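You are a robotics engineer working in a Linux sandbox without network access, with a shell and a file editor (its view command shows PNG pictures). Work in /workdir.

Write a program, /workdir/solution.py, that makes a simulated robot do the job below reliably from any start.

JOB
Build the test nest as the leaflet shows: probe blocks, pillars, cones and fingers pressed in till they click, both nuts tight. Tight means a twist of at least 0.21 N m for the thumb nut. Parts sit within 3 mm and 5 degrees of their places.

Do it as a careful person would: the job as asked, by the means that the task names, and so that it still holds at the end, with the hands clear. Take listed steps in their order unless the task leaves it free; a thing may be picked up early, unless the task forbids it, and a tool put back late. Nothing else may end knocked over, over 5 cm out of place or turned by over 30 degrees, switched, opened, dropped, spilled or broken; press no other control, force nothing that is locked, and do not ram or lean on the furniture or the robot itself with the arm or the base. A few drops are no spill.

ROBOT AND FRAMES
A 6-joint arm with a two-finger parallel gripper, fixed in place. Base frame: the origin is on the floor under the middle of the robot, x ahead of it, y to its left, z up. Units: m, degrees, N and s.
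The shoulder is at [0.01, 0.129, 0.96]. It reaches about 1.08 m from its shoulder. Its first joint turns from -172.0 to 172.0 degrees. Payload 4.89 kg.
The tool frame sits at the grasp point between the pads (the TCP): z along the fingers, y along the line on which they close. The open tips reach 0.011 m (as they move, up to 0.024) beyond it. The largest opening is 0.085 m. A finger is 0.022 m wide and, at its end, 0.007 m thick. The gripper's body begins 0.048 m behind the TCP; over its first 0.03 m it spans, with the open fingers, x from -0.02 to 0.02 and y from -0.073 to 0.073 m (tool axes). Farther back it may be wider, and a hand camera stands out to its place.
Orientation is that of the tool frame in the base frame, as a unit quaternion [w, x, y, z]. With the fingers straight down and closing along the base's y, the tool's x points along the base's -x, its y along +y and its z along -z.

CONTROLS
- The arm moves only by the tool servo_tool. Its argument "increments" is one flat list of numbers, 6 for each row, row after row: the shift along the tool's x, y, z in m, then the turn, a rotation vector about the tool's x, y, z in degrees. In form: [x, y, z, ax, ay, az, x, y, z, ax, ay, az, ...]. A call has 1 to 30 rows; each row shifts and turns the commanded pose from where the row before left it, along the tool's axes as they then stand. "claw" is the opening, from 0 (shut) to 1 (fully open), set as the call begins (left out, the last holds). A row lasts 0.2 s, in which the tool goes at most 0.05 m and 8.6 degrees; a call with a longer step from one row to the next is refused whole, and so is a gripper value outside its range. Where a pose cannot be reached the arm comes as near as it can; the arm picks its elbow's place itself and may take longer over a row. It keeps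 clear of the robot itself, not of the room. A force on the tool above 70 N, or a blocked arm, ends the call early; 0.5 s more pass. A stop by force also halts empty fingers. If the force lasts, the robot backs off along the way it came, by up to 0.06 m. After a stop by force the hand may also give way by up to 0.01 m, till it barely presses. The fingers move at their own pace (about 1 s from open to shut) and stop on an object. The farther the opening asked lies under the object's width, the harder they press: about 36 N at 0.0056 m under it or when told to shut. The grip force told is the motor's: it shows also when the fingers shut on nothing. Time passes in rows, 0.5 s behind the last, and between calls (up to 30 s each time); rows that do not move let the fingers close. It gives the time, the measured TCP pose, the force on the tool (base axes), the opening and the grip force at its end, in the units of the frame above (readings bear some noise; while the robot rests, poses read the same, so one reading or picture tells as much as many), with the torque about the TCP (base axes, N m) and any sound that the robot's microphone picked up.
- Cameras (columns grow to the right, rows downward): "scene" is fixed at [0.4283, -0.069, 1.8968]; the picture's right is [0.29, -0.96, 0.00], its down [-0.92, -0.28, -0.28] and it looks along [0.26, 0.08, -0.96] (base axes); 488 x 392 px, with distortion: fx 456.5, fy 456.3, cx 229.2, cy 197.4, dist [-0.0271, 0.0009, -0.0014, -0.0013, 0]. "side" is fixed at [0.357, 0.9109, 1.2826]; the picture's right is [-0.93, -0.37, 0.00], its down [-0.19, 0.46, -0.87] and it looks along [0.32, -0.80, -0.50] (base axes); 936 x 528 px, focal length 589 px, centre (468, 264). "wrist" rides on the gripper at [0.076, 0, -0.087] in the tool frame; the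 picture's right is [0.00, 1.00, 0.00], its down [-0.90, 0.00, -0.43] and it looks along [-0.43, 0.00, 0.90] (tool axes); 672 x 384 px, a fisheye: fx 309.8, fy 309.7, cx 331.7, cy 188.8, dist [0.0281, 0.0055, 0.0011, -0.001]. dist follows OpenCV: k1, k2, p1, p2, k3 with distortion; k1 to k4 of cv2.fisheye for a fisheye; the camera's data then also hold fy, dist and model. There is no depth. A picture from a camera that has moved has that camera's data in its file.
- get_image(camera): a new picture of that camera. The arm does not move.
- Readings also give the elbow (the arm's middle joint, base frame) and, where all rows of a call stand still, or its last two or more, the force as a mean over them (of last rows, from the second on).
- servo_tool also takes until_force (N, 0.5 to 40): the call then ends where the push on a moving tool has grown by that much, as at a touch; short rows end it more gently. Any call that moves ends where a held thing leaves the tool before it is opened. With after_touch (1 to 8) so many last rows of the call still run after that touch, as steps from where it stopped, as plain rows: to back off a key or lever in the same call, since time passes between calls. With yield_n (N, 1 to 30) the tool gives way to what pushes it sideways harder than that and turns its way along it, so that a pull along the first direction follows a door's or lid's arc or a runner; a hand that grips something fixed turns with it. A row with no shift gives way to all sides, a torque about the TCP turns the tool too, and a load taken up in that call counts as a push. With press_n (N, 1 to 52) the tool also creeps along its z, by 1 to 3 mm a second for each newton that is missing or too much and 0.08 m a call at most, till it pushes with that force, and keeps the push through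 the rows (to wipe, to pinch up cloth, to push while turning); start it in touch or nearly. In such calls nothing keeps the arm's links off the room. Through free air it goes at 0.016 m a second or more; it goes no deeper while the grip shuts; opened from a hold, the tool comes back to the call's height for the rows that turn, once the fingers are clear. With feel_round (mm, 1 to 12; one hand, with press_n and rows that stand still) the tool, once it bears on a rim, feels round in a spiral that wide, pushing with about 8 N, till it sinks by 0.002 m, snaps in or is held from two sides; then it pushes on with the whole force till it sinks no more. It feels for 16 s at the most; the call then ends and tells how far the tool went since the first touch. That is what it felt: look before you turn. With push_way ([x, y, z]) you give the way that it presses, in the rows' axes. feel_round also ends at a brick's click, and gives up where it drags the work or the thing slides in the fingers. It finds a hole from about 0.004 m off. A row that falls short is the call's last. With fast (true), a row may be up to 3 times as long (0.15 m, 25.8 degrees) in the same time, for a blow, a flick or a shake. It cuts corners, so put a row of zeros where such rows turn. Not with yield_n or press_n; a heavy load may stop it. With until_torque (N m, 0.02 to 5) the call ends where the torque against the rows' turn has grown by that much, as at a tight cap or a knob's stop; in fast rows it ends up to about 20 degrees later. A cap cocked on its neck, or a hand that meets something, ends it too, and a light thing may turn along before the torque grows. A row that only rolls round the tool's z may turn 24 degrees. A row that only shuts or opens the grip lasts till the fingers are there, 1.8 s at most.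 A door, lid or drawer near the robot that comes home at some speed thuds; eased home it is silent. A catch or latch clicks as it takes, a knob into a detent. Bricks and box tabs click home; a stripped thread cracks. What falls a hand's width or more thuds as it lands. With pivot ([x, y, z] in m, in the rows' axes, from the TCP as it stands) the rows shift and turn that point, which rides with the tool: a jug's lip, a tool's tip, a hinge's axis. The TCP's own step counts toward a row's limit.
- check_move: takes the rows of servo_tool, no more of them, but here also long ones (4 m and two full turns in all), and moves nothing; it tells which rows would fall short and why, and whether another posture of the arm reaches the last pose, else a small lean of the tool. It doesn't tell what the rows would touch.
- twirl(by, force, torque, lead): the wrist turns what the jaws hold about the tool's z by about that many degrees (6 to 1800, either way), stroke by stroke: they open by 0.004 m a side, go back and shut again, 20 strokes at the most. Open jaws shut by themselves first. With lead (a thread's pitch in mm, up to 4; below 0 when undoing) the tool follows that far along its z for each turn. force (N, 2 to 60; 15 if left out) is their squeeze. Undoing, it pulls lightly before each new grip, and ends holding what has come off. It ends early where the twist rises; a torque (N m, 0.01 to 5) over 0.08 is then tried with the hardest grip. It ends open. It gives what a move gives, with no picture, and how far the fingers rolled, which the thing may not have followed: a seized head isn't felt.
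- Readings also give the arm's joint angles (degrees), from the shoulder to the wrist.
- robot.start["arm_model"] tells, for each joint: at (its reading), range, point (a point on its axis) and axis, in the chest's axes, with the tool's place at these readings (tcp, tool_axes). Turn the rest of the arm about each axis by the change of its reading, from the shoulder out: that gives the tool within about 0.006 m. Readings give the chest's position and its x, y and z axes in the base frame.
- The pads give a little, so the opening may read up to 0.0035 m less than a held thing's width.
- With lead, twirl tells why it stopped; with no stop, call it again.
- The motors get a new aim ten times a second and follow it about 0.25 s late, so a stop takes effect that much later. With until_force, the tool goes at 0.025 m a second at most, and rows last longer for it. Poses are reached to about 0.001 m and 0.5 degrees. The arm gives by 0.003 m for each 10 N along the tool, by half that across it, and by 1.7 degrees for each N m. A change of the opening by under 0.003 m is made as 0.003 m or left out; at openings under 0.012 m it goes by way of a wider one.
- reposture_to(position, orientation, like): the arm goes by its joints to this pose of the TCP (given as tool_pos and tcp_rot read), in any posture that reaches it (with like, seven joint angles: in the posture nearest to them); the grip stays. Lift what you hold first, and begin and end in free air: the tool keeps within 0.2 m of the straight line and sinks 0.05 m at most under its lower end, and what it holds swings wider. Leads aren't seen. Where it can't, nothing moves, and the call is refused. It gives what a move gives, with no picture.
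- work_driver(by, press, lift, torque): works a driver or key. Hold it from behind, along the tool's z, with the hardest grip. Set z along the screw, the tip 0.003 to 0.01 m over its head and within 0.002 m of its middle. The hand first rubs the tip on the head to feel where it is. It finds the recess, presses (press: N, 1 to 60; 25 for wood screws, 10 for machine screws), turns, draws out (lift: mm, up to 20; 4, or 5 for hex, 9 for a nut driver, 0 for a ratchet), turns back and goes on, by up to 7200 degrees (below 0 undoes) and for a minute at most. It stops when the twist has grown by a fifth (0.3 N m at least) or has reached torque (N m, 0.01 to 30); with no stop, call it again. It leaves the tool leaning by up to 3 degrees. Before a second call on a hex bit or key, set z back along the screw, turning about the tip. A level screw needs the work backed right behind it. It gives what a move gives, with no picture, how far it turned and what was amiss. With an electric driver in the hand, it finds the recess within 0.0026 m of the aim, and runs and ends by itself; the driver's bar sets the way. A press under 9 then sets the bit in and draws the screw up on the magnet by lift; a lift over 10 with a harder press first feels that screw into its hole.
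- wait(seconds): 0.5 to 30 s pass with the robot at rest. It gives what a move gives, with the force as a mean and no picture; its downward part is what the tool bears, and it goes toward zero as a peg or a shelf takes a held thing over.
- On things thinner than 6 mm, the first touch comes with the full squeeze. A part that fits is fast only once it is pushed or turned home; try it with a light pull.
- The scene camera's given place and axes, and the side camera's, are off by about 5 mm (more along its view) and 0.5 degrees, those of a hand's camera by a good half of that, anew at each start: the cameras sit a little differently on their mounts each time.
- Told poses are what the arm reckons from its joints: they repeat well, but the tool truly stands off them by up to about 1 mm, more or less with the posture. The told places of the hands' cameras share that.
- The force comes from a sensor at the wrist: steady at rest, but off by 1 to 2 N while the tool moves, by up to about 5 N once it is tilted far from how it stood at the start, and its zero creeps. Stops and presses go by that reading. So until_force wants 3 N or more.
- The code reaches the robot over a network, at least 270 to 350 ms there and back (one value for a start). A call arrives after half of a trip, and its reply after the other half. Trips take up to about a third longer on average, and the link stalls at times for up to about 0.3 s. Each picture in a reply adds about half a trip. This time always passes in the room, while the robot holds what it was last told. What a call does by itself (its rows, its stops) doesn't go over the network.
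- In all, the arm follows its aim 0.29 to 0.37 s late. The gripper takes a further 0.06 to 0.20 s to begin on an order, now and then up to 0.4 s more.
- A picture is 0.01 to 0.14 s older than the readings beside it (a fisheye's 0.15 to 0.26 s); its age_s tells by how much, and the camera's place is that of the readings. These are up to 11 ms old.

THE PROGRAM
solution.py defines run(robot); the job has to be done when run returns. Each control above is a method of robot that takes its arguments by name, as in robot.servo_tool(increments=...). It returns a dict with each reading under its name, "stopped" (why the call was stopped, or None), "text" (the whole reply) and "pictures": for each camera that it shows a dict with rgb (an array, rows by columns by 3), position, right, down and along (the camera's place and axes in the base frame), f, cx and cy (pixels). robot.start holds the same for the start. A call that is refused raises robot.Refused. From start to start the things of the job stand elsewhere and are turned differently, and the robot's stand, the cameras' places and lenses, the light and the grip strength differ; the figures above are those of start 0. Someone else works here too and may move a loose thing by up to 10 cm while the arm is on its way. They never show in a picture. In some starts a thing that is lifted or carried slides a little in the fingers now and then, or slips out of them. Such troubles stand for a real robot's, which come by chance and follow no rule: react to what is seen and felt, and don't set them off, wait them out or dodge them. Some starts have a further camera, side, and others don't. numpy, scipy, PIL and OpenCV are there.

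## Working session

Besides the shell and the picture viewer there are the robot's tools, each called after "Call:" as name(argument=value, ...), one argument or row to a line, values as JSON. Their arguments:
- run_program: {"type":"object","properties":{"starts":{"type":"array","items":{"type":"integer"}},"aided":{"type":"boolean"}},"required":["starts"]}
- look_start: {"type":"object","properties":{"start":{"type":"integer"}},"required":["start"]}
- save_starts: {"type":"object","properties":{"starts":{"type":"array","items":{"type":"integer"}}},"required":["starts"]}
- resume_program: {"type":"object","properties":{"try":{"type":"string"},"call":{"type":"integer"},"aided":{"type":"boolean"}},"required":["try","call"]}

Start 0 reads:
t: 0.0
tool_pos: [0.4507, 0.2958, 0.9949]
tcp_rot: [0.0, 0.0, 1.0, 0.001]
wrist_force: [0.0, 0.0, 0.0]
ft_torque: [0.0, 0.0, 0.0]
opening: 0.0852
grip_force: 0.0
joint angles: [21.2, 1.1, 0.0, 111.1, 112.1, 89.9, 21.3]
elbow: [0.0649, 0.0091, 1.385]
chest position: [-0.0001, -0.0, 0.96]
chest axes: [[1.0, -0.0004, 0.0], [0.0004, 1.0, 0.0], [0.0, 0.0, 1.0]]
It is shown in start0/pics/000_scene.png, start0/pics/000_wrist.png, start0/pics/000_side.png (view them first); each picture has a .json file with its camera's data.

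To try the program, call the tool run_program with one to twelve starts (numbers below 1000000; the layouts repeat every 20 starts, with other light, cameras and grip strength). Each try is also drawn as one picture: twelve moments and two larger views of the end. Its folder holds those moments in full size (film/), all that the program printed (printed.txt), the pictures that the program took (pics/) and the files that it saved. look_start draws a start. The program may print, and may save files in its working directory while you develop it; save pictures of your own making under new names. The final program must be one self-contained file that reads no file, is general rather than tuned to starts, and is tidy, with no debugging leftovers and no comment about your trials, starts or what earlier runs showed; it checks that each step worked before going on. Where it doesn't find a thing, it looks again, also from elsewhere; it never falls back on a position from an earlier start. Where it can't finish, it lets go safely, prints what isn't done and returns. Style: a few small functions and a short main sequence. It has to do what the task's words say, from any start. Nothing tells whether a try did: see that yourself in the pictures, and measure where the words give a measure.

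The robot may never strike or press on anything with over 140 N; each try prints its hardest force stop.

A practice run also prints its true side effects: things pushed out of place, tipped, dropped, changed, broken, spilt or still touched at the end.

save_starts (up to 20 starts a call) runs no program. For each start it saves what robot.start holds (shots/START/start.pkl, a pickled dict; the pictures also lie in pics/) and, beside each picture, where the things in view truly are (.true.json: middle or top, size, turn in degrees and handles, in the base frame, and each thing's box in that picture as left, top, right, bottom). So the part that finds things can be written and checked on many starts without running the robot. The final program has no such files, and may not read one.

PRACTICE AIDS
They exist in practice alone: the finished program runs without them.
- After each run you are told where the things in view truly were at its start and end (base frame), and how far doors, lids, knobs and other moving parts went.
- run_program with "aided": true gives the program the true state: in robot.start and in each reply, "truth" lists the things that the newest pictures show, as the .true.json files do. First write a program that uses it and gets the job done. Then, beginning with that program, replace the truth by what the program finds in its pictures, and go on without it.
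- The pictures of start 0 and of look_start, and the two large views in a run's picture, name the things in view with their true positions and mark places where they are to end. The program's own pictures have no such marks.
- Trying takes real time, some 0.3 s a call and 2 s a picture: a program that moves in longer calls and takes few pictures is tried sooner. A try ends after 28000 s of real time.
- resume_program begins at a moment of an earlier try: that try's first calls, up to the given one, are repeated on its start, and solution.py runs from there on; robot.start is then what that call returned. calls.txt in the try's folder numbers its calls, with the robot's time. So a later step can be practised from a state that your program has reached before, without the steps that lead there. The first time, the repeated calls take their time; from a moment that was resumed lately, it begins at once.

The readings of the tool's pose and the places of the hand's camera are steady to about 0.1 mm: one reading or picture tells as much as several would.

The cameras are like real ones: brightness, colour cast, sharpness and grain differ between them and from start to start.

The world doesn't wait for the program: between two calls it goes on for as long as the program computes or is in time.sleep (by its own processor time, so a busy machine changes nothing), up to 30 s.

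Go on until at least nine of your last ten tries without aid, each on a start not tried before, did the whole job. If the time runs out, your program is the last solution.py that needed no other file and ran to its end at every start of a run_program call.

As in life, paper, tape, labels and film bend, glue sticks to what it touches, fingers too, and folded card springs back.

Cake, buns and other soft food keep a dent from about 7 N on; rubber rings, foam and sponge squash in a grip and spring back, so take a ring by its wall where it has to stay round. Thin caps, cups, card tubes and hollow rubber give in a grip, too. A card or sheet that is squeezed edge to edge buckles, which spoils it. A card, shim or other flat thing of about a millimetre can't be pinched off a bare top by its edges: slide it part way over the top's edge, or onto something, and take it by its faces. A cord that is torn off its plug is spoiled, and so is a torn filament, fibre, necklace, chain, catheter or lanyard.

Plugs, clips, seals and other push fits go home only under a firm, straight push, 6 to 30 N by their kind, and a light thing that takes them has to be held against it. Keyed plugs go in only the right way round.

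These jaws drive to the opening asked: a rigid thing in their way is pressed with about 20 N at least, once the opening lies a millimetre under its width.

```bash
cd /workdir; ls -laR . | head -50; for f in start0/pics/*.json; do echo $f; cat $f; echo; done; nproc; free -g; python3 -c "import cv2, scipy, numpy; print(cv2.__version__, scipy.__version__, numpy.__version__)"
```

```text
.:
total 16
drwxr-xr-x  4 agent agent 4096 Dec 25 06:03 .
drwxr-xr-x 22 root  root  4096 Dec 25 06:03 ..
drwxr-xr-x  2 agent agent 4096 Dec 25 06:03 pics
drwxr-xr-x  3 agent agent 4096 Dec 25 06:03 start0

./pics:
total 8
drwxr-xr-x 2 agent agent 4096 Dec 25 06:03 .
drwxr-xr-x 4 agent agent 4096 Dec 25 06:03 ..

./start0:
total 12
drwxr-xr-x 3 agent agent 4096 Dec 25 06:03 .
drwxr-xr-x 4 agent agent 4096 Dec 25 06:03 ..
drwxr-xr-x 2 agent agent 4096 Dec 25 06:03 pics

./start0/pics:
total 1392
drwxr-xr-x 2 agent agent   4096 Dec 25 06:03 .
drwxr-xr-x 3 agent agent   4096 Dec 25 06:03 ..
-rw-r--r-- 1 agent agent    277 Jan  1  1970 000_scene.json
-rw-r--r-- 1 agent agent 318015 Jan  1  1970 000_scene.png
-rw-r--r-- 1 agent agent    196 Jan  1  1970 000_side.json
-rw-r--r-- 1 agent agent 761916 Jan  1  1970 000_side.png
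-rw-r--r-- 1 agent agent    270 Jan  1  1970 000_wrist.json
-rw-r--r-- 1 agent agent 318575 Jan  1  1970 000_wrist.png
start0/pics/000_scene.json
{"position": [0.4283, -0.069, 1.8968], "right": [0.2894, -0.9572, 0.0], "down": [-0.9199, -0.2781, -0.2766], "along": [0.2648, 0.0801, -0.961], "f": 456.5, "cx": 229.2, "cy": 197.4, "fy": 456.3, "dist": [-0.0271, 0.0009, -0.0014, -0.0013, 0], "model": "radial", "age_s": 0.074}
start0/pics/000_side.json
{"position": [0.357, 0.9109, 1.2826], "right": [-0.9282, -0.3722, 0.0], "down": [-0.186, 0.4639, -0.8661], "along": [0.3224, -0.8039, -0.4998], "f": 589.0, "cx": 468.0, "cy": 264.0, "age_s": 0.12}
start0/pics/000_wrist.json
{"position": [0.3736, 0.295, 1.0816], "right": [0.0019, 1.0, -0.0018], "down": [0.9038, -0.001, 0.4281], "along": [0.4281, -0.0026, -0.9038], "f": 309.8, "cx": 331.7, "cy": 188.8, "fy": 309.7, "dist": [0.0281, 0.0055, 0.0011, -0.001], "model": "fisheye", "age_s": 0.194}
2
               total        used        free      shared  buff/cache   available
Mem:               3           0           3           0           0           3
Swap:              0           0           0
4.12.0 1.16.1 2.3.5
```

View /workdir/start0/pics/000_scene.png

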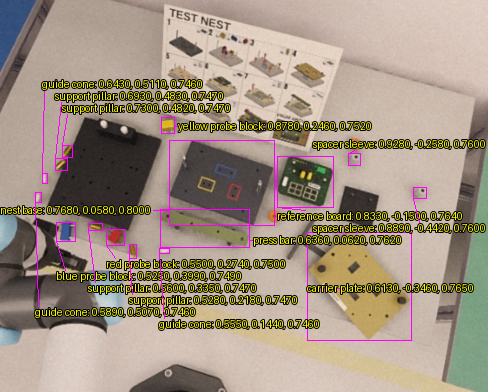

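View /workdir/start0/pics/000_wrist.png

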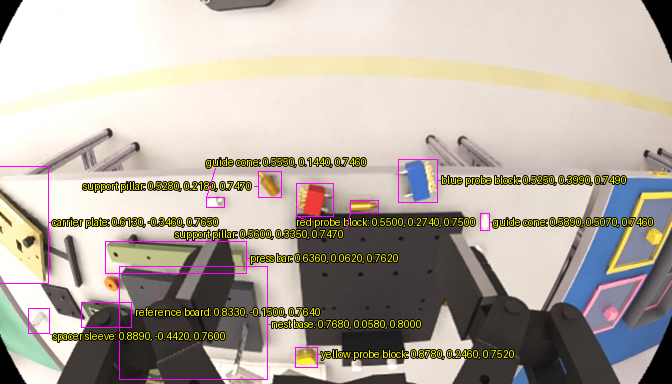

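View /workdir/start0/pics/000_side.png

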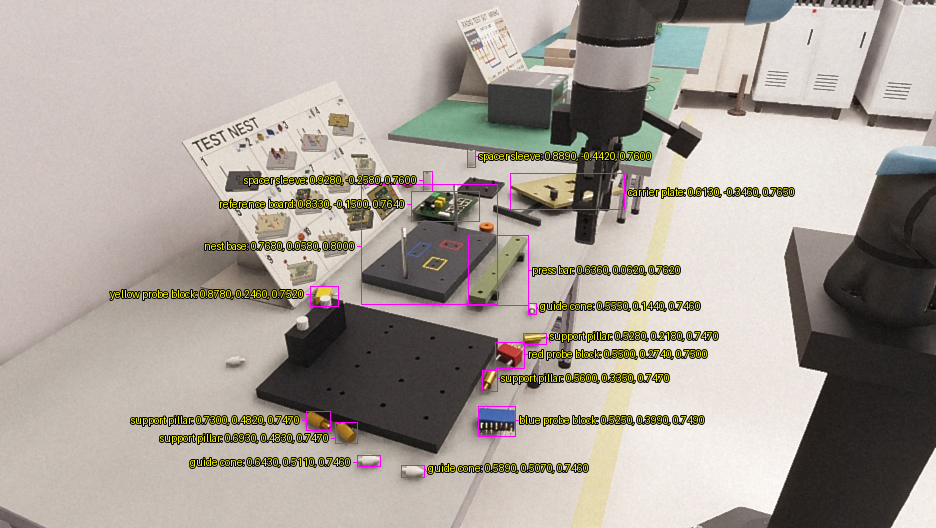

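Call:
save_starts(
  starts=[0,1,2,3,4,5,6,7,8,9,10,11,12,13,14,15,16,17,18,19],
)

```text
shots/0: start.pkl, pics/000_scene.true.json, pics/000_wrist.true.json, pics/000_side.true.json
shots/1: start.pkl, pics/000_scene.true.json, pics/000_wrist.true.json, pics/000_side.true.json
shots/2: start.pkl, pics/000_scene.true.json, pics/000_wrist.true.json, pics/000_side.true.json
shots/3: start.pkl, pics/000_scene.true.json, pics/000_wrist.true.json, pics/000_side.true.json
shots/4: start.pkl, pics/000_scene.true.json, pics/000_wrist.true.json, pics/000_side.true.json
shots/5: start.pkl, pics/000_scene.true.json, pics/000_wrist.true.json, pics/000_side.true.json
shots/6: start.pkl, pics/000_scene.true.json, pics/000_wrist.true.json, pics/000_side.true.json
shots/7: start.pkl, pics/000_scene.true.json, pics/000_wrist.true.json, pics/000_side.true.json
shots/8: start.pkl, pics/000_scene.true.json, pics/000_wrist.true.json, pics/000_side.true.json
shots/9: start.pkl, pics/000_scene.true.json, pics/000_wrist.true.json, pics/000_side.true.json
shots/10: start.pkl, pics/000_scene.true.json, pics/000_wrist.true.json, pics/000_side.true.json
shots/11: start.pkl, pics/000_scene.true.json, pics/000_wrist.true.json, pics/000_side.true.json
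shots/12: start.pkl, pics/000_scene.true.json, pics/000_wrist.true.json, pics/000_side.true.json
shots/13: start.pkl, pics/000_scene.true.json, pics/000_wrist.true.json, pics/000_side.true.json
shots/14: start.pkl, pics/000_scene.true.json, pics/000_wrist.true.json, pics/000_side.true.json
shots/15: start.pkl, pics/000_scene.true.json, pics/000_wrist.true.json, pics/000_side.true.json
shots/16: start.pkl, pics/000_scene.true.json, pics/000_wrist.true.json, pics/000_side.true.json
shots/17: start.pkl, pics/000_scene.true.json, pics/000_wrist.true.json, pics/000_side.true.json
shots/18: start.pkl, pics/000_scene.true.json, pics/000_wrist.true.json, pics/000_side.true.json
shots/19: start.pkl, pics/000_scene.true.json, pics/000_wrist.true.json, pics/000_side.true.json
```

```bash
cd /workdir; ls -la shots/0 shots/0/pics; cat shots/0/pics/000_scene.true.json; echo; python3 -c "
import pickle
d=pickle.load(open('shots/0/start.pkl','rb'))
for k,v in d.items():
    if k=='pictures':
        for c,p in v.items(): print(c,{a:(b.shape if hasattr(b,'shape') else b) for a,b in p.items()})
    else: print(k,v)
"
```

```text
shots/0:
total 2780
drwxr-xr-x  3 agent agent    4096 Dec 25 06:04 .
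drwxr-xr-x 22 agent agent    4096 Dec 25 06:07 ..
drwxr-xr-x  2 agent agent    4096 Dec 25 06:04 pics
-rw-r--r--  1 agent agent 2833919 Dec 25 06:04 start.pkl

shots/0/pics:
total 1384
drwxr-xr-x 2 agent agent   4096 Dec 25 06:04 .
drwxr-xr-x 3 agent agent   4096 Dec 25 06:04 ..
-rw-r--r-- 1 agent agent    277 Jan  1  1970 000_scene.json
-rw-r--r-- 1 agent agent 302977 Jan  1  1970 000_scene.png
-rw-r--r-- 1 agent agent   2796 Jan  1  1970 000_scene.true.json
-rw-r--r-- 1 agent agent    196 Jan  1  1970 000_side.json
-rw-r--r-- 1 agent agent 768167 Jan  1  1970 000_side.png
-rw-r--r-- 1 agent agent   2807 Jan  1  1970 000_side.true.json
-rw-r--r-- 1 agent agent    270 Jan  1  1970 000_wrist.json
-rw-r--r-- 1 agent agent 308433 Jan  1  1970 000_wrist.png
-rw-r--r-- 1 agent agent   2687 Jan  1  1970 000_wrist.true.json
{"time_s": 0.0, "things": [{"name": "nest base", "centre": [0.768, 0.058, 0.8], "size": [0.23, 0.16, 0.119], "yaw": 87.0, "tilt": 0, "foot_top_z": [0.74, 0.859], "box": [169, 140, 274, 225]}, {"name": "carrier plate", "centre": [0.613, -0.346, 0.765], "size": [0.22, 0.146, 0.03], "yaw": -123.0, "tilt": 5, "foot_top_z": [0.74, 0.791], "box": [307, 232, 411, 340]}, {"name": "reference board", "centre": [0.833, -0.15, 0.764], "size": [0.125, 0.11, 0.017], "yaw": -92.0, "tilt": 0, "foot_top_z": [0.756, 0.773], "box": [277, 156, 333, 207]}, {"name": "spacer sleeve", "centre": [0.889, -0.442, 0.76], "size": [0.02, 0.02, 0.04], "yaw": -172.0, "tilt": 0, "foot_top_z": [0.74, 0.78], "box": [413, 187, 426, 198]}, {"name": "spacer sleeve", "centre": [0.928, -0.258, 0.76], "size": [0.02, 0.02, 0.04], "yaw": -155.0, "tilt": 0, "foot_top_z": [0.74, 0.78], "box": [348, 153, 360, 165]}, {"name": "press bar", "centre": [0.636, 0.062, 0.762], "size": [0.226, 0.03, 0.012], "yaw":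 -90.0, "tilt": 0, "foot_top_z": [0.756, 0.768], "box": [160, 209, 249, 247]}, {"name": "red probe block", "centre": [0.55, 0.274, 0.75], "size": [0.02, 0.032, 0.041], "yaw": -127.0, "tilt": 90, "foot_top_z": [0.74, 0.76], "box": [106, 229, 124, 245]}, {"name": "blue probe block", "centre": [0.525, 0.399, 0.749], "size": [0.046, 0.018, 0.041], "yaw": -163.0, "tilt": 90, "foot_top_z": [0.74, 0.758], "box": [56, 222, 75, 241]}, {"name": "yellow probe block", "centre": [0.878, 0.246, 0.752], "size": [0.032, 0.024, 0.041], "yaw": 115.0, "tilt": 90, "foot_top_z": [0.74, 0.764], "box": [161, 117, 174, 133]}, {"name": "support pillar", "centre": [0.56, 0.335, 0.747], "size": [0.014, 0.014, 0.034], "yaw": 92.0, "tilt": 90, "foot_top_z": [0.74, 0.754], "box": [88, 223, 102, 230]}, {"name": "support pillar", "centre": [0.73, 0.482, 0.747], "size": [0.014, 0.014, 0.034], "yaw": 169.0, "tilt": 90, "foot_top_z": [0.74, 0.754], "box": [62, 145, 72, 157]}, {"name": "support pillar", "centre": [0.693, 0.483, 0.747], "size": [0.014, 0.014, 0.034], "yaw": -25.0, "tilt": 90, "foot_top_z": [0.74, 0.754], "box": [55, 158, 67, 170]}, {"name": "support pillar", "centre": [0.528, 0.218, 0.747], "size": [0.014, 0.014, 0.034], "yaw": -149.0, "tilt": 90, "foot_top_z": [0.74, 0.754], "box": [129, 244, 136, 258]}, {"name": "guide cone", "centre": [0.643, 0.511, 0.746], "size": [0.012, 0.012, 0.026], "yaw": -155.0, "tilt": 90, "foot_top_z": [0.74, 0.752], "box": [42, 173, 47, 183]}, {"name": "guide cone", "centre": [0.589, 0.507, 0.746], "size": [0.012, 0.012, 0.026], "yaw": -166.0, "tilt": 90, "foot_top_z": [0.74, 0.752], "box": [35, 192, 41, 202]}, {"name": "guide cone", "centre": [0.555, 0.144, 0.746], "size": [0.012, 0.012, 0.026], "yaw": -72.0, "tilt": 90, "foot_top_z": [0.74, 0.752], "box": [159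, 248, 169, 253]}]}
stopped None
text t: 0.0
tool_pos: [0.4507, 0.2958, 0.9949]
tcp_rot: [0.0, 0.0, 1.0, 0.001]
wrist_force: [0.0, 0.0, 0.0]
ft_torque: [0.0, 0.0, 0.0]
opening: 0.0852
grip_force: 0.0
joint angles: [21.2, 1.1, 0.0, 111.1, 112.1, 89.9, 21.3]
elbow: [0.0649, 0.0091, 1.385]
chest position: [-0.0001, -0.0, 0.96]
chest axes: [[1.0, -0.0004, 0.0], [0.0004, 1.0, 0.0], [0.0, 0.0, 1.0]]
t 0.0
tool_pos [0.4507, 0.2958, 0.9949]
tcp_rot [0.0, 0.0, 1.0, 0.001]
wrist_force [0.0, 0.0, 0.0]
ft_torque [0.0, 0.0, 0.0]
opening 0.0852
grip_force 0.0
joint angles [21.2, 1.1, 0.0, 111.1, 112.1, 89.9, 21.3]
elbow [0.0649, 0.0091, 1.385]
chest position [-0.0001, -0.0, 0.96]
chest axes [[1.0, -0.0004, 0.0], [0.0004, 1.0, 0.0], [0.0, 0.0, 1.0]]
scene {'position': (3,), 'right': (3,), 'down': (3,), 'along': (3,), 'f': 456.5, 'cx': 229.2, 'cy': 197.4, 'fy': 456.3, 'dist': (5,), 'model': 'radial', 'age_s': 0.074, 'rgb': (392, 488, 3)}
wrist {'position': (3,), 'right': (3,), 'down': (3,), 'along': (3,), 'f': 309.8, 'cx': 331.7, 'cy': 188.8, 'fy': 309.7, 'dist': (4,), 'model': 'fisheye', 'age_s': 0.194, 'rgb': (384, 672, 3)}
side {'position': (3,), 'right': (3,), 'down': (3,), 'along': (3,), 'f': 589.0, 'cx': 468.0, 'cy': 264.0, 'age_s': 0.12, 'rgb': (528, 936, 3)}
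arm_model {'at': [21.25, 1.1, 0.0, 111.06, 112.14, 89.94, 21.25], 'range': [[-170.0, 170.0], [-95.0, 112.0], [0.0, 0.0], [2.0, 164.0], [-66.0, 273.0], [-170.0, 170.0], [-175.0, 175.0]], 'point': [[0.06, 0.0, 0.0], [0.01, 0.1286, 0.0], [0.01, 0.1286, 0.0], [0.065, 0.0095, 0.4249], [0.4034, 0.141, 0.2771], [0.3574, 0.2594, 0.2771], [0.4505, 0.2957, 0.1771]], 'axis': [[0.0, 0.0, 1.0], [-0.3624, 0.932, 0.0], [0.0, 0.0, 0.0], [-0.3624, 0.932, 0.0], [0.3624, -0.932, 0.0], [-0.932, -0.3624, 0.0002], [-0.0006, 0.001, -1.0]], 'slides': [False, False, False, False, False, False, False], 'tcp': [0.4505, 0.2959, 0.035], 'tool_axes': [[-1.0, 0.0001, 0.0006], [0.0001, 1.0, 0.001], [-0.0006, 0.001, -1.0]]}
```

```bash
cd /workdir; cat > tools.py <<'E'
import cv2, numpy as np, sys
def crop(path, box, s, out):
    im=cv2.imread(path); x0,y0,x1,y1=box
    cv2.imwrite(out, cv2.resize(im[y0:y1,x0:x1],None,fx=s,fy=s,interpolation=cv2.INTER_CUBIC))
if __name__=='__main__':
    crop(sys.argv[1],[int(a) for a in sys.argv[2:6]],float(sys.argv[6]),sys.argv[7])
E
mkdir -p v; python3 tools.py shots/0/pics/000_scene.png 0 0 488 392 3 v/a.png; python3 tools.py shots/0/pics/000_side.png 170 70 650 500 3 v/b.png
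python3 - <<'E'
import json,glob
for s in range(20):
    names={}
    for c in ['scene','wrist','side']:
        try: d=json.load(open(f'shots/{s}/pics/000_{c}.true.json'))
        except: continue
        for t in d['things']:
            names[(t['name'],tuple(t['centre']))]=t
    print('---',s,len(names))
    if s<6:
      for k,t in sorted(names.items()): print({a:b for a,b in t.items() if a!='box'})
E
```

```text
--- 0 16
{'name': 'blue probe block', 'centre': [0.525, 0.399, 0.749], 'size': [0.046, 0.018, 0.041], 'yaw': -163.0, 'tilt': 90, 'foot_top_z': [0.74, 0.758]}
{'name': 'carrier plate', 'centre': [0.613, -0.346, 0.765], 'size': [0.22, 0.146, 0.03], 'yaw': -123.0, 'tilt': 5, 'foot_top_z': [0.74, 0.791]}
{'name': 'guide cone', 'centre': [0.555, 0.144, 0.746], 'size': [0.012, 0.012, 0.026], 'yaw': -72.0, 'tilt': 90, 'foot_top_z': [0.74, 0.752]}
{'name': 'guide cone', 'centre': [0.589, 0.507, 0.746], 'size': [0.012, 0.012, 0.026], 'yaw': -166.0, 'tilt': 90, 'foot_top_z': [0.74, 0.752]}
{'name': 'guide cone', 'centre': [0.643, 0.511, 0.746], 'size': [0.012, 0.012, 0.026], 'yaw': -155.0, 'tilt': 90, 'foot_top_z': [0.74, 0.752]}
{'name': 'nest base', 'centre': [0.768, 0.058, 0.8], 'size': [0.23, 0.16, 0.119], 'yaw': 87.0, 'tilt': 0, 'foot_top_z': [0.74, 0.859]}
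{'name': 'press bar', 'centre': [0.636, 0.062, 0.762], 'size': [0.226, 0.03, 0.012], 'yaw': -90.0, 'tilt': 0, 'foot_top_z': [0.756, 0.768]}
{'name': 'red probe block', 'centre': [0.55, 0.274, 0.75], 'size': [0.02, 0.032, 0.041], 'yaw': -127.0, 'tilt': 90, 'foot_top_z': [0.74, 0.76]}
{'name': 'reference board', 'centre': [0.833, -0.15, 0.764], 'size': [0.125, 0.11, 0.017], 'yaw': -92.0, 'tilt': 0, 'foot_top_z': [0.756, 0.773]}
{'name': 'spacer sleeve', 'centre': [0.889, -0.442, 0.76], 'size': [0.02, 0.02, 0.04], 'yaw': -172.0, 'tilt': 0, 'foot_top_z': [0.74, 0.78]}
{'name': 'spacer sleeve', 'centre': [0.928, -0.258, 0.76], 'size': [0.02, 0.02, 0.04], 'yaw': -155.0, 'tilt': 0, 'foot_top_z': [0.74, 0.78]}
{'name': 'support pillar', 'centre': [0.528, 0.218, 0.747], 'size': [0.014, 0.014, 0.034], 'yaw': -149.0, 'tilt': 90, 'foot_top_z': [0.74, 0.754]}
{'name': 'support pillar', 'centre': [0.56, 0.335, 0.747], 'size': [0.014, 0.014, 0.034], 'yaw': 92.0, 'tilt': 90, 'foot_top_z': [0.74, 0.754]}
{'name': 'support pillar', 'centre': [0.693, 0.483, 0.747], 'size': [0.014, 0.014, 0.034], 'yaw': -25.0, 'tilt': 90, 'foot_top_z': [0.74, 0.754]}
{'name': 'support pillar', 'centre': [0.73, 0.482, 0.747], 'size': [0.014, 0.014, 0.034], 'yaw': 169.0, 'tilt': 90, 'foot_top_z': [0.74, 0.754]}
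{'name': 'yellow probe block', 'centre': [0.878, 0.246, 0.752], 'size': [0.032, 0.024, 0.041], 'yaw': 115.0, 'tilt': 90, 'foot_top_z': [0.74, 0.764]}
--- 1 16
{'name': 'blue probe block', 'centre': [0.447, 0.332, 0.749], 'size': [0.046, 0.018, 0.041], 'yaw': 15.0, 'tilt': 90, 'foot_top_z': [0.74, 0.758]}
{'name': 'carrier plate', 'centre': [0.542, -0.202, 0.771], 'size': [0.22, 0.146, 0.03], 'yaw': -73.0, 'tilt': 0, 'foot_top_z': [0.756, 0.786]}
{'name': 'guide cone', 'centre': [0.454, 0.488, 0.746], 'size': [0.012, 0.012, 0.026], 'yaw': -154.0, 'tilt': 90, 'foot_top_z': [0.74, 0.752]}
{'name': 'guide cone', 'centre': [0.474, 0.568, 0.746], 'size': [0.012, 0.012, 0.026], 'yaw': -38.0, 'tilt': 90, 'foot_top_z': [0.74, 0.752]}
{'name': 'guide cone', 'centre': [0.791, 0.571, 0.746], 'size': [0.012, 0.012, 0.026], 'yaw': -89.0, 'tilt': 90, 'foot_top_z': [0.74, 0.752]}
{'name': 'nest base', 'centre': [0.645, 0.11, 0.8], 'size': [0.23, 0.16, 0.119], 'yaw': 92.0, 'tilt': 0, 'foot_top_z': [0.74, 0.859]}
{'name': 'press bar', 'centre': [0.495, 0.125, 0.762], 'size': [0.226, 0.03, 0.012], 'yaw': -94.0, 'tilt': 0, 'foot_top_z': [0.756, 0.768]}
{'name': 'red probe block', 'centre': [0.532, 0.602, 0.75], 'size': [0.02, 0.032, 0.041], 'yaw': 168.0, 'tilt': 90, 'foot_top_z': [0.74, 0.76]}
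{'name': 'reference board', 'centre': [0.715, -0.105, 0.764], 'size': [0.125, 0.11, 0.017], 'yaw': -90.0, 'tilt': 0, 'foot_top_z': [0.756, 0.773]}
{'name': 'spacer sleeve', 'centre': [0.769, 0.048, 0.76], 'size': [0.02, 0.02, 0.04], 'yaw': -58.0, 'tilt': 0, 'foot_top_z': [0.74, 0.78]}
{'name': 'spacer sleeve', 'centre': [0.819, -0.232, 0.76], 'size': [0.02, 0.02, 0.04], 'yaw': -13.0, 'tilt': 0, 'foot_top_z': [0.74, 0.78]}
{'name': 'support pillar', 'centre': [0.455, 0.294, 0.747], 'size': [0.014, 0.014, 0.034], 'yaw': 80.0, 'tilt': 90, 'foot_top_z': [0.74, 0.754]}
{'name': 'support pillar', 'centre': [0.459, 0.392, 0.747], 'size': [0.014, 0.014, 0.034], 'yaw': 43.0, 'tilt': 90, 'foot_top_z': [0.74, 0.754]}
{'name': 'support pillar', 'centre': [0.529, 0.286, 0.747], 'size': [0.014, 0.014, 0.034], 'yaw': -11.0, 'tilt': 90, 'foot_top_z': [0.74, 0.754]}
{'name': 'support pillar', 'centre': [0.809, 0.428, 0.747], 'size': [0.014, 0.014, 0.034], 'yaw': 37.0, 'tilt': 90, 'foot_top_z': [0.74, 0.754]}
{'name': 'yellow probe block', 'centre': [0.727, 0.577, 0.752], 'size': [0.032, 0.024, 0.041], 'yaw': -120.0, 'tilt': 90, 'foot_top_z': [0.74, 0.764]}
--- 2 16
{'name': 'blue probe block', 'centre': [0.735, 0.104, 0.749], 'size': [0.046, 0.018, 0.041], 'yaw': -94.0, 'tilt': 90, 'foot_top_z': [0.74, 0.758]}
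{'name': 'carrier plate', 'centre': [0.632, -0.325, 0.771], 'size': [0.22, 0.146, 0.03], 'yaw': 95.0, 'tilt': 0, 'foot_top_z': [0.756, 0.786]}
{'name': 'guide cone', 'centre': [0.619, 0.38, 0.746], 'size': [0.012, 0.012, 0.026], 'yaw': -2.0, 'tilt': 90, 'foot_top_z': [0.74, 0.752]}
{'name': 'guide cone', 'centre': [0.667, 0.117, 0.746], 'size': [0.012, 0.012, 0.026], 'yaw': 83.0, 'tilt': 90, 'foot_top_z': [0.74, 0.752]}
{'name': 'guide cone', 'centre': [0.855, 0.255, 0.746], 'size': [0.012, 0.012, 0.026], 'yaw': -14.0, 'tilt': 90, 'foot_top_z': [0.74, 0.752]}
{'name': 'nest base', 'centre': [0.779, -0.034, 0.8], 'size': [0.23, 0.16, 0.119], 'yaw': -176.0, 'tilt': 0, 'foot_top_z': [0.74, 0.859]}
{'name': 'press bar', 'centre': [0.56, -0.007, 0.746], 'size': [0.226, 0.03, 0.012], 'yaw': 90.0, 'tilt': 0, 'foot_top_z': [0.74, 0.752]}
{'name': 'red probe block', 'centre': [0.709, 0.391, 0.75], 'size': [0.02, 0.032, 0.041], 'yaw': -90.0, 'tilt': 90, 'foot_top_z': [0.74, 0.76]}
{'name': 'reference board', 'centre': [0.842, -0.265, 0.764], 'size': [0.125, 0.11, 0.017], 'yaw': 88.0, 'tilt': 0, 'foot_top_z': [0.756, 0.773]}
{'name': 'spacer sleeve', 'centre': [0.72, -0.485, 0.76], 'size': [0.02, 0.02, 0.04], 'yaw': 144.0, 'tilt': 0, 'foot_top_z': [0.74, 0.78]}
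{'name': 'spacer sleeve', 'centre': [0.889, -0.437, 0.76], 'size': [0.02, 0.02, 0.04], 'yaw': 92.0, 'tilt': 0, 'foot_top_z': [0.74, 0.78]}
{'name': 'support pillar', 'centre': [0.62, 0.14, 0.747], 'size': [0.014, 0.014, 0.034], 'yaw': -2.0, 'tilt': 90, 'foot_top_z': [0.74, 0.754]}
{'name': 'support pillar', 'centre': [0.786, 0.401, 0.747], 'size': [0.014, 0.014, 0.034], 'yaw': -4.0, 'tilt': 90, 'foot_top_z': [0.74, 0.754]}
{'name': 'support pillar', 'centre': [0.863, 0.344, 0.747], 'size': [0.014, 0.014, 0.034], 'yaw': -54.0, 'tilt': 90, 'foot_top_z': [0.74, 0.754]}
{'name': 'support pillar', 'centre': [0.873, 0.119, 0.747], 'size': [0.014, 0.014, 0.034], 'yaw': -56.0, 'tilt': 90, 'foot_top_z': [0.74, 0.754]}
{'name': 'yellow probe block', 'centre': [0.649, 0.431, 0.752], 'size': [0.032, 0.024, 0.041], 'yaw': 135.0, 'tilt': 90, 'foot_top_z': [0.74, 0.764]}
--- 3 16
{'name': 'blue probe block', 'centre': [0.526, 0.314, 0.749], 'size': [0.046, 0.018, 0.041], 'yaw': 84.0, 'tilt': 90, 'foot_top_z': [0.74, 0.758]}
{'name': 'carrier plate', 'centre': [0.619, -0.174, 0.771], 'size': [0.22, 0.146, 0.03], 'yaw': -85.0, 'tilt': 0, 'foot_top_z': [0.756, 0.786]}
{'name': 'guide cone', 'centre': [0.544, 0.084, 0.746], 'size': [0.012, 0.012, 0.026], 'yaw': -114.0, 'tilt': 90, 'foot_top_z': [0.74, 0.752]}
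{'name': 'guide cone', 'centre': [0.55, 0.384, 0.746], 'size': [0.012, 0.012, 0.026], 'yaw': -53.0, 'tilt': 90, 'foot_top_z': [0.74, 0.752]}
{'name': 'guide cone', 'centre': [0.783, 0.515, 0.746], 'size': [0.012, 0.012, 0.026], 'yaw': 95.0, 'tilt': 90, 'foot_top_z': [0.74, 0.752]}
{'name': 'nest base', 'centre': [0.745, 0.083, 0.8], 'size': [0.23, 0.16, 0.119], 'yaw': -93.0, 'tilt': 0, 'foot_top_z': [0.74, 0.859]}
{'name': 'press bar', 'centre': [0.614, 0.103, 0.762], 'size': [0.226, 0.03, 0.012], 'yaw': -95.0, 'tilt': 0, 'foot_top_z': [0.756, 0.768]}
{'name': 'red probe block', 'centre': [0.849, 0.251, 0.753], 'size': [0.02, 0.032, 0.041], 'yaw': -18.0, 'tilt': 108, 'foot_top_z': [0.737, 0.769]}
{'name': 'reference board', 'centre': [0.819, -0.125, 0.764], 'size': [0.125, 0.11, 0.017], 'yaw': -102.0, 'tilt': 0, 'foot_top_z': [0.756, 0.773]}
{'name': 'spacer sleeve', 'centre': [0.897, -0.318, 0.76], 'size': [0.02, 0.02, 0.04], 'yaw': 63.0, 'tilt': 0, 'foot_top_z': [0.74, 0.78]}
{'name': 'spacer sleeve', 'centre': [0.899, -0.269, 0.76], 'size': [0.02, 0.02, 0.04], 'yaw': -70.0, 'tilt': 0, 'foot_top_z': [0.74, 0.78]}
{'name': 'support pillar', 'centre': [0.544, 0.256, 0.747], 'size': [0.014, 0.014, 0.034], 'yaw': -171.0, 'tilt': 90, 'foot_top_z': [0.74, 0.754]}
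{'name': 'support pillar', 'centre': [0.689, 0.235, 0.747], 'size': [0.014, 0.014, 0.034], 'yaw': -1.0, 'tilt': 90, 'foot_top_z': [0.74, 0.754]}
{'name': 'support pillar', 'centre': [0.865, 0.381, 0.747], 'size': [0.014, 0.014, 0.034], 'yaw': 42.0, 'tilt': 90, 'foot_top_z': [0.74, 0.754]}
{'name': 'support pillar', 'centre': [0.881, 0.268, 0.747], 'size': [0.014, 0.014, 0.034], 'yaw': 142.0, 'tilt': 90, 'foot_top_z': [0.74, 0.754]}
{'name': 'yellow probe block', 'centre': [0.958, 0.401, 0.752], 'size': [0.032, 0.024, 0.041], 'yaw': 96.0, 'tilt': 90, 'foot_top_z': [0.74, 0.764]}
--- 4 16
{'name': 'blue probe block', 'centre': [0.83, 0.286, 0.749], 'size': [0.046, 0.018, 0.041], 'yaw': -47.0, 'tilt': 90, 'foot_top_z': [0.74, 0.758]}
{'name': 'carrier plate', 'centre': [0.56, -0.334, 0.771], 'size': [0.22, 0.146, 0.03], 'yaw': -93.0, 'tilt': 0, 'foot_top_z': [0.756, 0.786]}
{'name': 'guide cone', 'centre': [0.423, 0.203, 0.746], 'size': [0.012, 0.012, 0.026], 'yaw': -127.0, 'tilt': 90, 'foot_top_z': [0.74, 0.752]}
{'name': 'guide cone', 'centre': [0.456, -0.09, 0.746], 'size': [0.012, 0.012, 0.026], 'yaw': -28.0, 'tilt': 90, 'foot_top_z': [0.74, 0.752]}
{'name': 'guide cone', 'centre': [0.765, 0.273, 0.746], 'size': [0.012, 0.012, 0.026], 'yaw': -118.0, 'tilt': 90, 'foot_top_z': [0.74, 0.752]}
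{'name': 'nest base', 'centre': [0.621, -0.077, 0.8], 'size': [0.23, 0.16, 0.119], 'yaw': -88.0, 'tilt': 0, 'foot_top_z': [0.74, 0.859]}
{'name': 'press bar', 'centre': [0.5, -0.07, 0.762], 'size': [0.226, 0.03, 0.012], 'yaw': -90.0, 'tilt': 0, 'foot_top_z': [0.756, 0.768]}
{'name': 'red probe block', 'centre': [0.591, 0.086, 0.753], 'size': [0.02, 0.032, 0.041], 'yaw': -92.0, 'tilt': 112, 'foot_top_z': [0.736, 0.77]}
{'name': 'reference board', 'centre': [0.716, -0.32, 0.764], 'size': [0.125, 0.11, 0.017], 'yaw': -91.0, 'tilt': 0, 'foot_top_z': [0.756, 0.773]}
{'name': 'spacer sleeve', 'centre': [0.538, -0.511, 0.76], 'size': [0.02, 0.02, 0.04], 'yaw': 139.0, 'tilt': 0, 'foot_top_z': [0.74, 0.78]}
{'name': 'spacer sleeve', 'centre': [0.637, -0.544, 0.76], 'size': [0.02, 0.02, 0.04], 'yaw': 143.0, 'tilt': 0, 'foot_top_z': [0.74, 0.78]}
{'name': 'support pillar', 'centre': [0.441, 0.347, 0.747], 'size': [0.014, 0.014, 0.034], 'yaw': 55.0, 'tilt': 90, 'foot_top_z': [0.74, 0.754]}
{'name': 'support pillar', 'centre': [0.463, 0.107, 0.747], 'size': [0.014, 0.014, 0.034], 'yaw': 88.0, 'tilt': 90, 'foot_top_z': [0.74, 0.754]}
{'name': 'support pillar', 'centre': [0.546, 0.091, 0.747], 'size': [0.014, 0.014, 0.034], 'yaw': -84.0, 'tilt': 90, 'foot_top_z': [0.739, 0.755]}
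{'name': 'support pillar', 'centre': [0.785, 0.195, 0.747], 'size': [0.014, 0.014, 0.034], 'yaw': 39.0, 'tilt': 90, 'foot_top_z': [0.74, 0.754]}
{'name': 'yellow probe block', 'centre': [0.764, -0.04, 0.752], 'size': [0.032, 0.024, 0.041], 'yaw': 115.0, 'tilt': 90, 'foot_top_z': [0.74, 0.764]}
--- 5 16
{'name': 'blue probe block', 'centre': [0.563, 0.502, 0.749], 'size': [0.046, 0.018, 0.041], 'yaw': -145.0, 'tilt': 90, 'foot_top_z': [0.74, 0.758]}
{'name': 'carrier plate', 'centre': [0.573, -0.29, 0.771], 'size': [0.22, 0.146, 0.03], 'yaw': -78.0, 'tilt': 0, 'foot_top_z': [0.756, 0.786]}
{'name': 'guide cone', 'centre': [0.799, 0.181, 0.746], 'size': [0.012, 0.012, 0.026], 'yaw': 58.0, 'tilt': 90, 'foot_top_z': [0.74, 0.752]}
{'name': 'guide cone', 'centre': [0.841, 0.185, 0.746], 'size': [0.012, 0.012, 0.026], 'yaw': -56.0, 'tilt': 90, 'foot_top_z': [0.74, 0.752]}
{'name': 'guide cone', 'centre': [0.851, 0.356, 0.746], 'size': [0.012, 0.012, 0.026], 'yaw': -76.0, 'tilt': 90, 'foot_top_z': [0.74, 0.752]}
{'name': 'nest base', 'centre': [0.717, 0.026, 0.8], 'size': [0.23, 0.16, 0.119], 'yaw': -86.0, 'tilt': 0, 'foot_top_z': [0.74, 0.859]}
{'name': 'press bar', 'centre': [0.539, 0.039, 0.755], 'size': [0.226, 0.03, 0.012], 'yaw': -90.0, 'tilt': 5, 'foot_top_z': [0.74, 0.77]}
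{'name': 'red probe block', 'centre': [0.685, 0.385, 0.767], 'size': [0.02, 0.032, 0.041], 'yaw': -90.0, 'tilt': 0, 'foot_top_z': [0.746, 0.787]}
{'name': 'reference board', 'centre': [0.757, -0.186, 0.764], 'size': [0.125, 0.11, 0.017], 'yaw': -10.0, 'tilt': 0, 'foot_top_z': [0.756, 0.773]}
{'name': 'spacer sleeve', 'centre': [0.85, -0.295, 0.76], 'size': [0.02, 0.02, 0.04], 'yaw': -93.0, 'tilt': 0, 'foot_top_z': [0.74, 0.78]}
{'name': 'spacer sleeve', 'centre': [0.907, -0.356, 0.76], 'size': [0.02, 0.02, 0.04], 'yaw': 152.0, 'tilt': 0, 'foot_top_z': [0.74, 0.78]}
{'name': 'support pillar', 'centre': [0.501, 0.215, 0.747], 'size': [0.014, 0.014, 0.034], 'yaw': -7.0, 'tilt': 90, 'foot_top_z': [0.74, 0.754]}
{'name': 'support pillar', 'centre': [0.507, 0.29, 0.747], 'size': [0.014, 0.014, 0.034], 'yaw': 75.0, 'tilt': 90, 'foot_top_z': [0.74, 0.754]}
{'name': 'support pillar', 'centre': [0.54, 0.187, 0.747], 'size': [0.014, 0.014, 0.034], 'yaw': -104.0, 'tilt': 90, 'foot_top_z': [0.737, 0.757]}
{'name': 'support pillar', 'centre': [0.858, 0.221, 0.747], 'size': [0.014, 0.014, 0.034], 'yaw': -40.0, 'tilt': 90, 'foot_top_z': [0.74, 0.754]}
{'name': 'yellow probe block', 'centre': [0.85, 0.415, 0.752], 'size': [0.032, 0.024, 0.041], 'yaw': 131.0, 'tilt': 90, 'foot_top_z': [0.74, 0.764]}
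--- 6 16
--- 7 16
--- 8 16
--- 9 16
--- 10 16
--- 11 16
--- 12 16
--- 13 16
--- 14 16
--- 15 16
--- 16 16
--- 17 16
--- 18 16
--- 19 16
```

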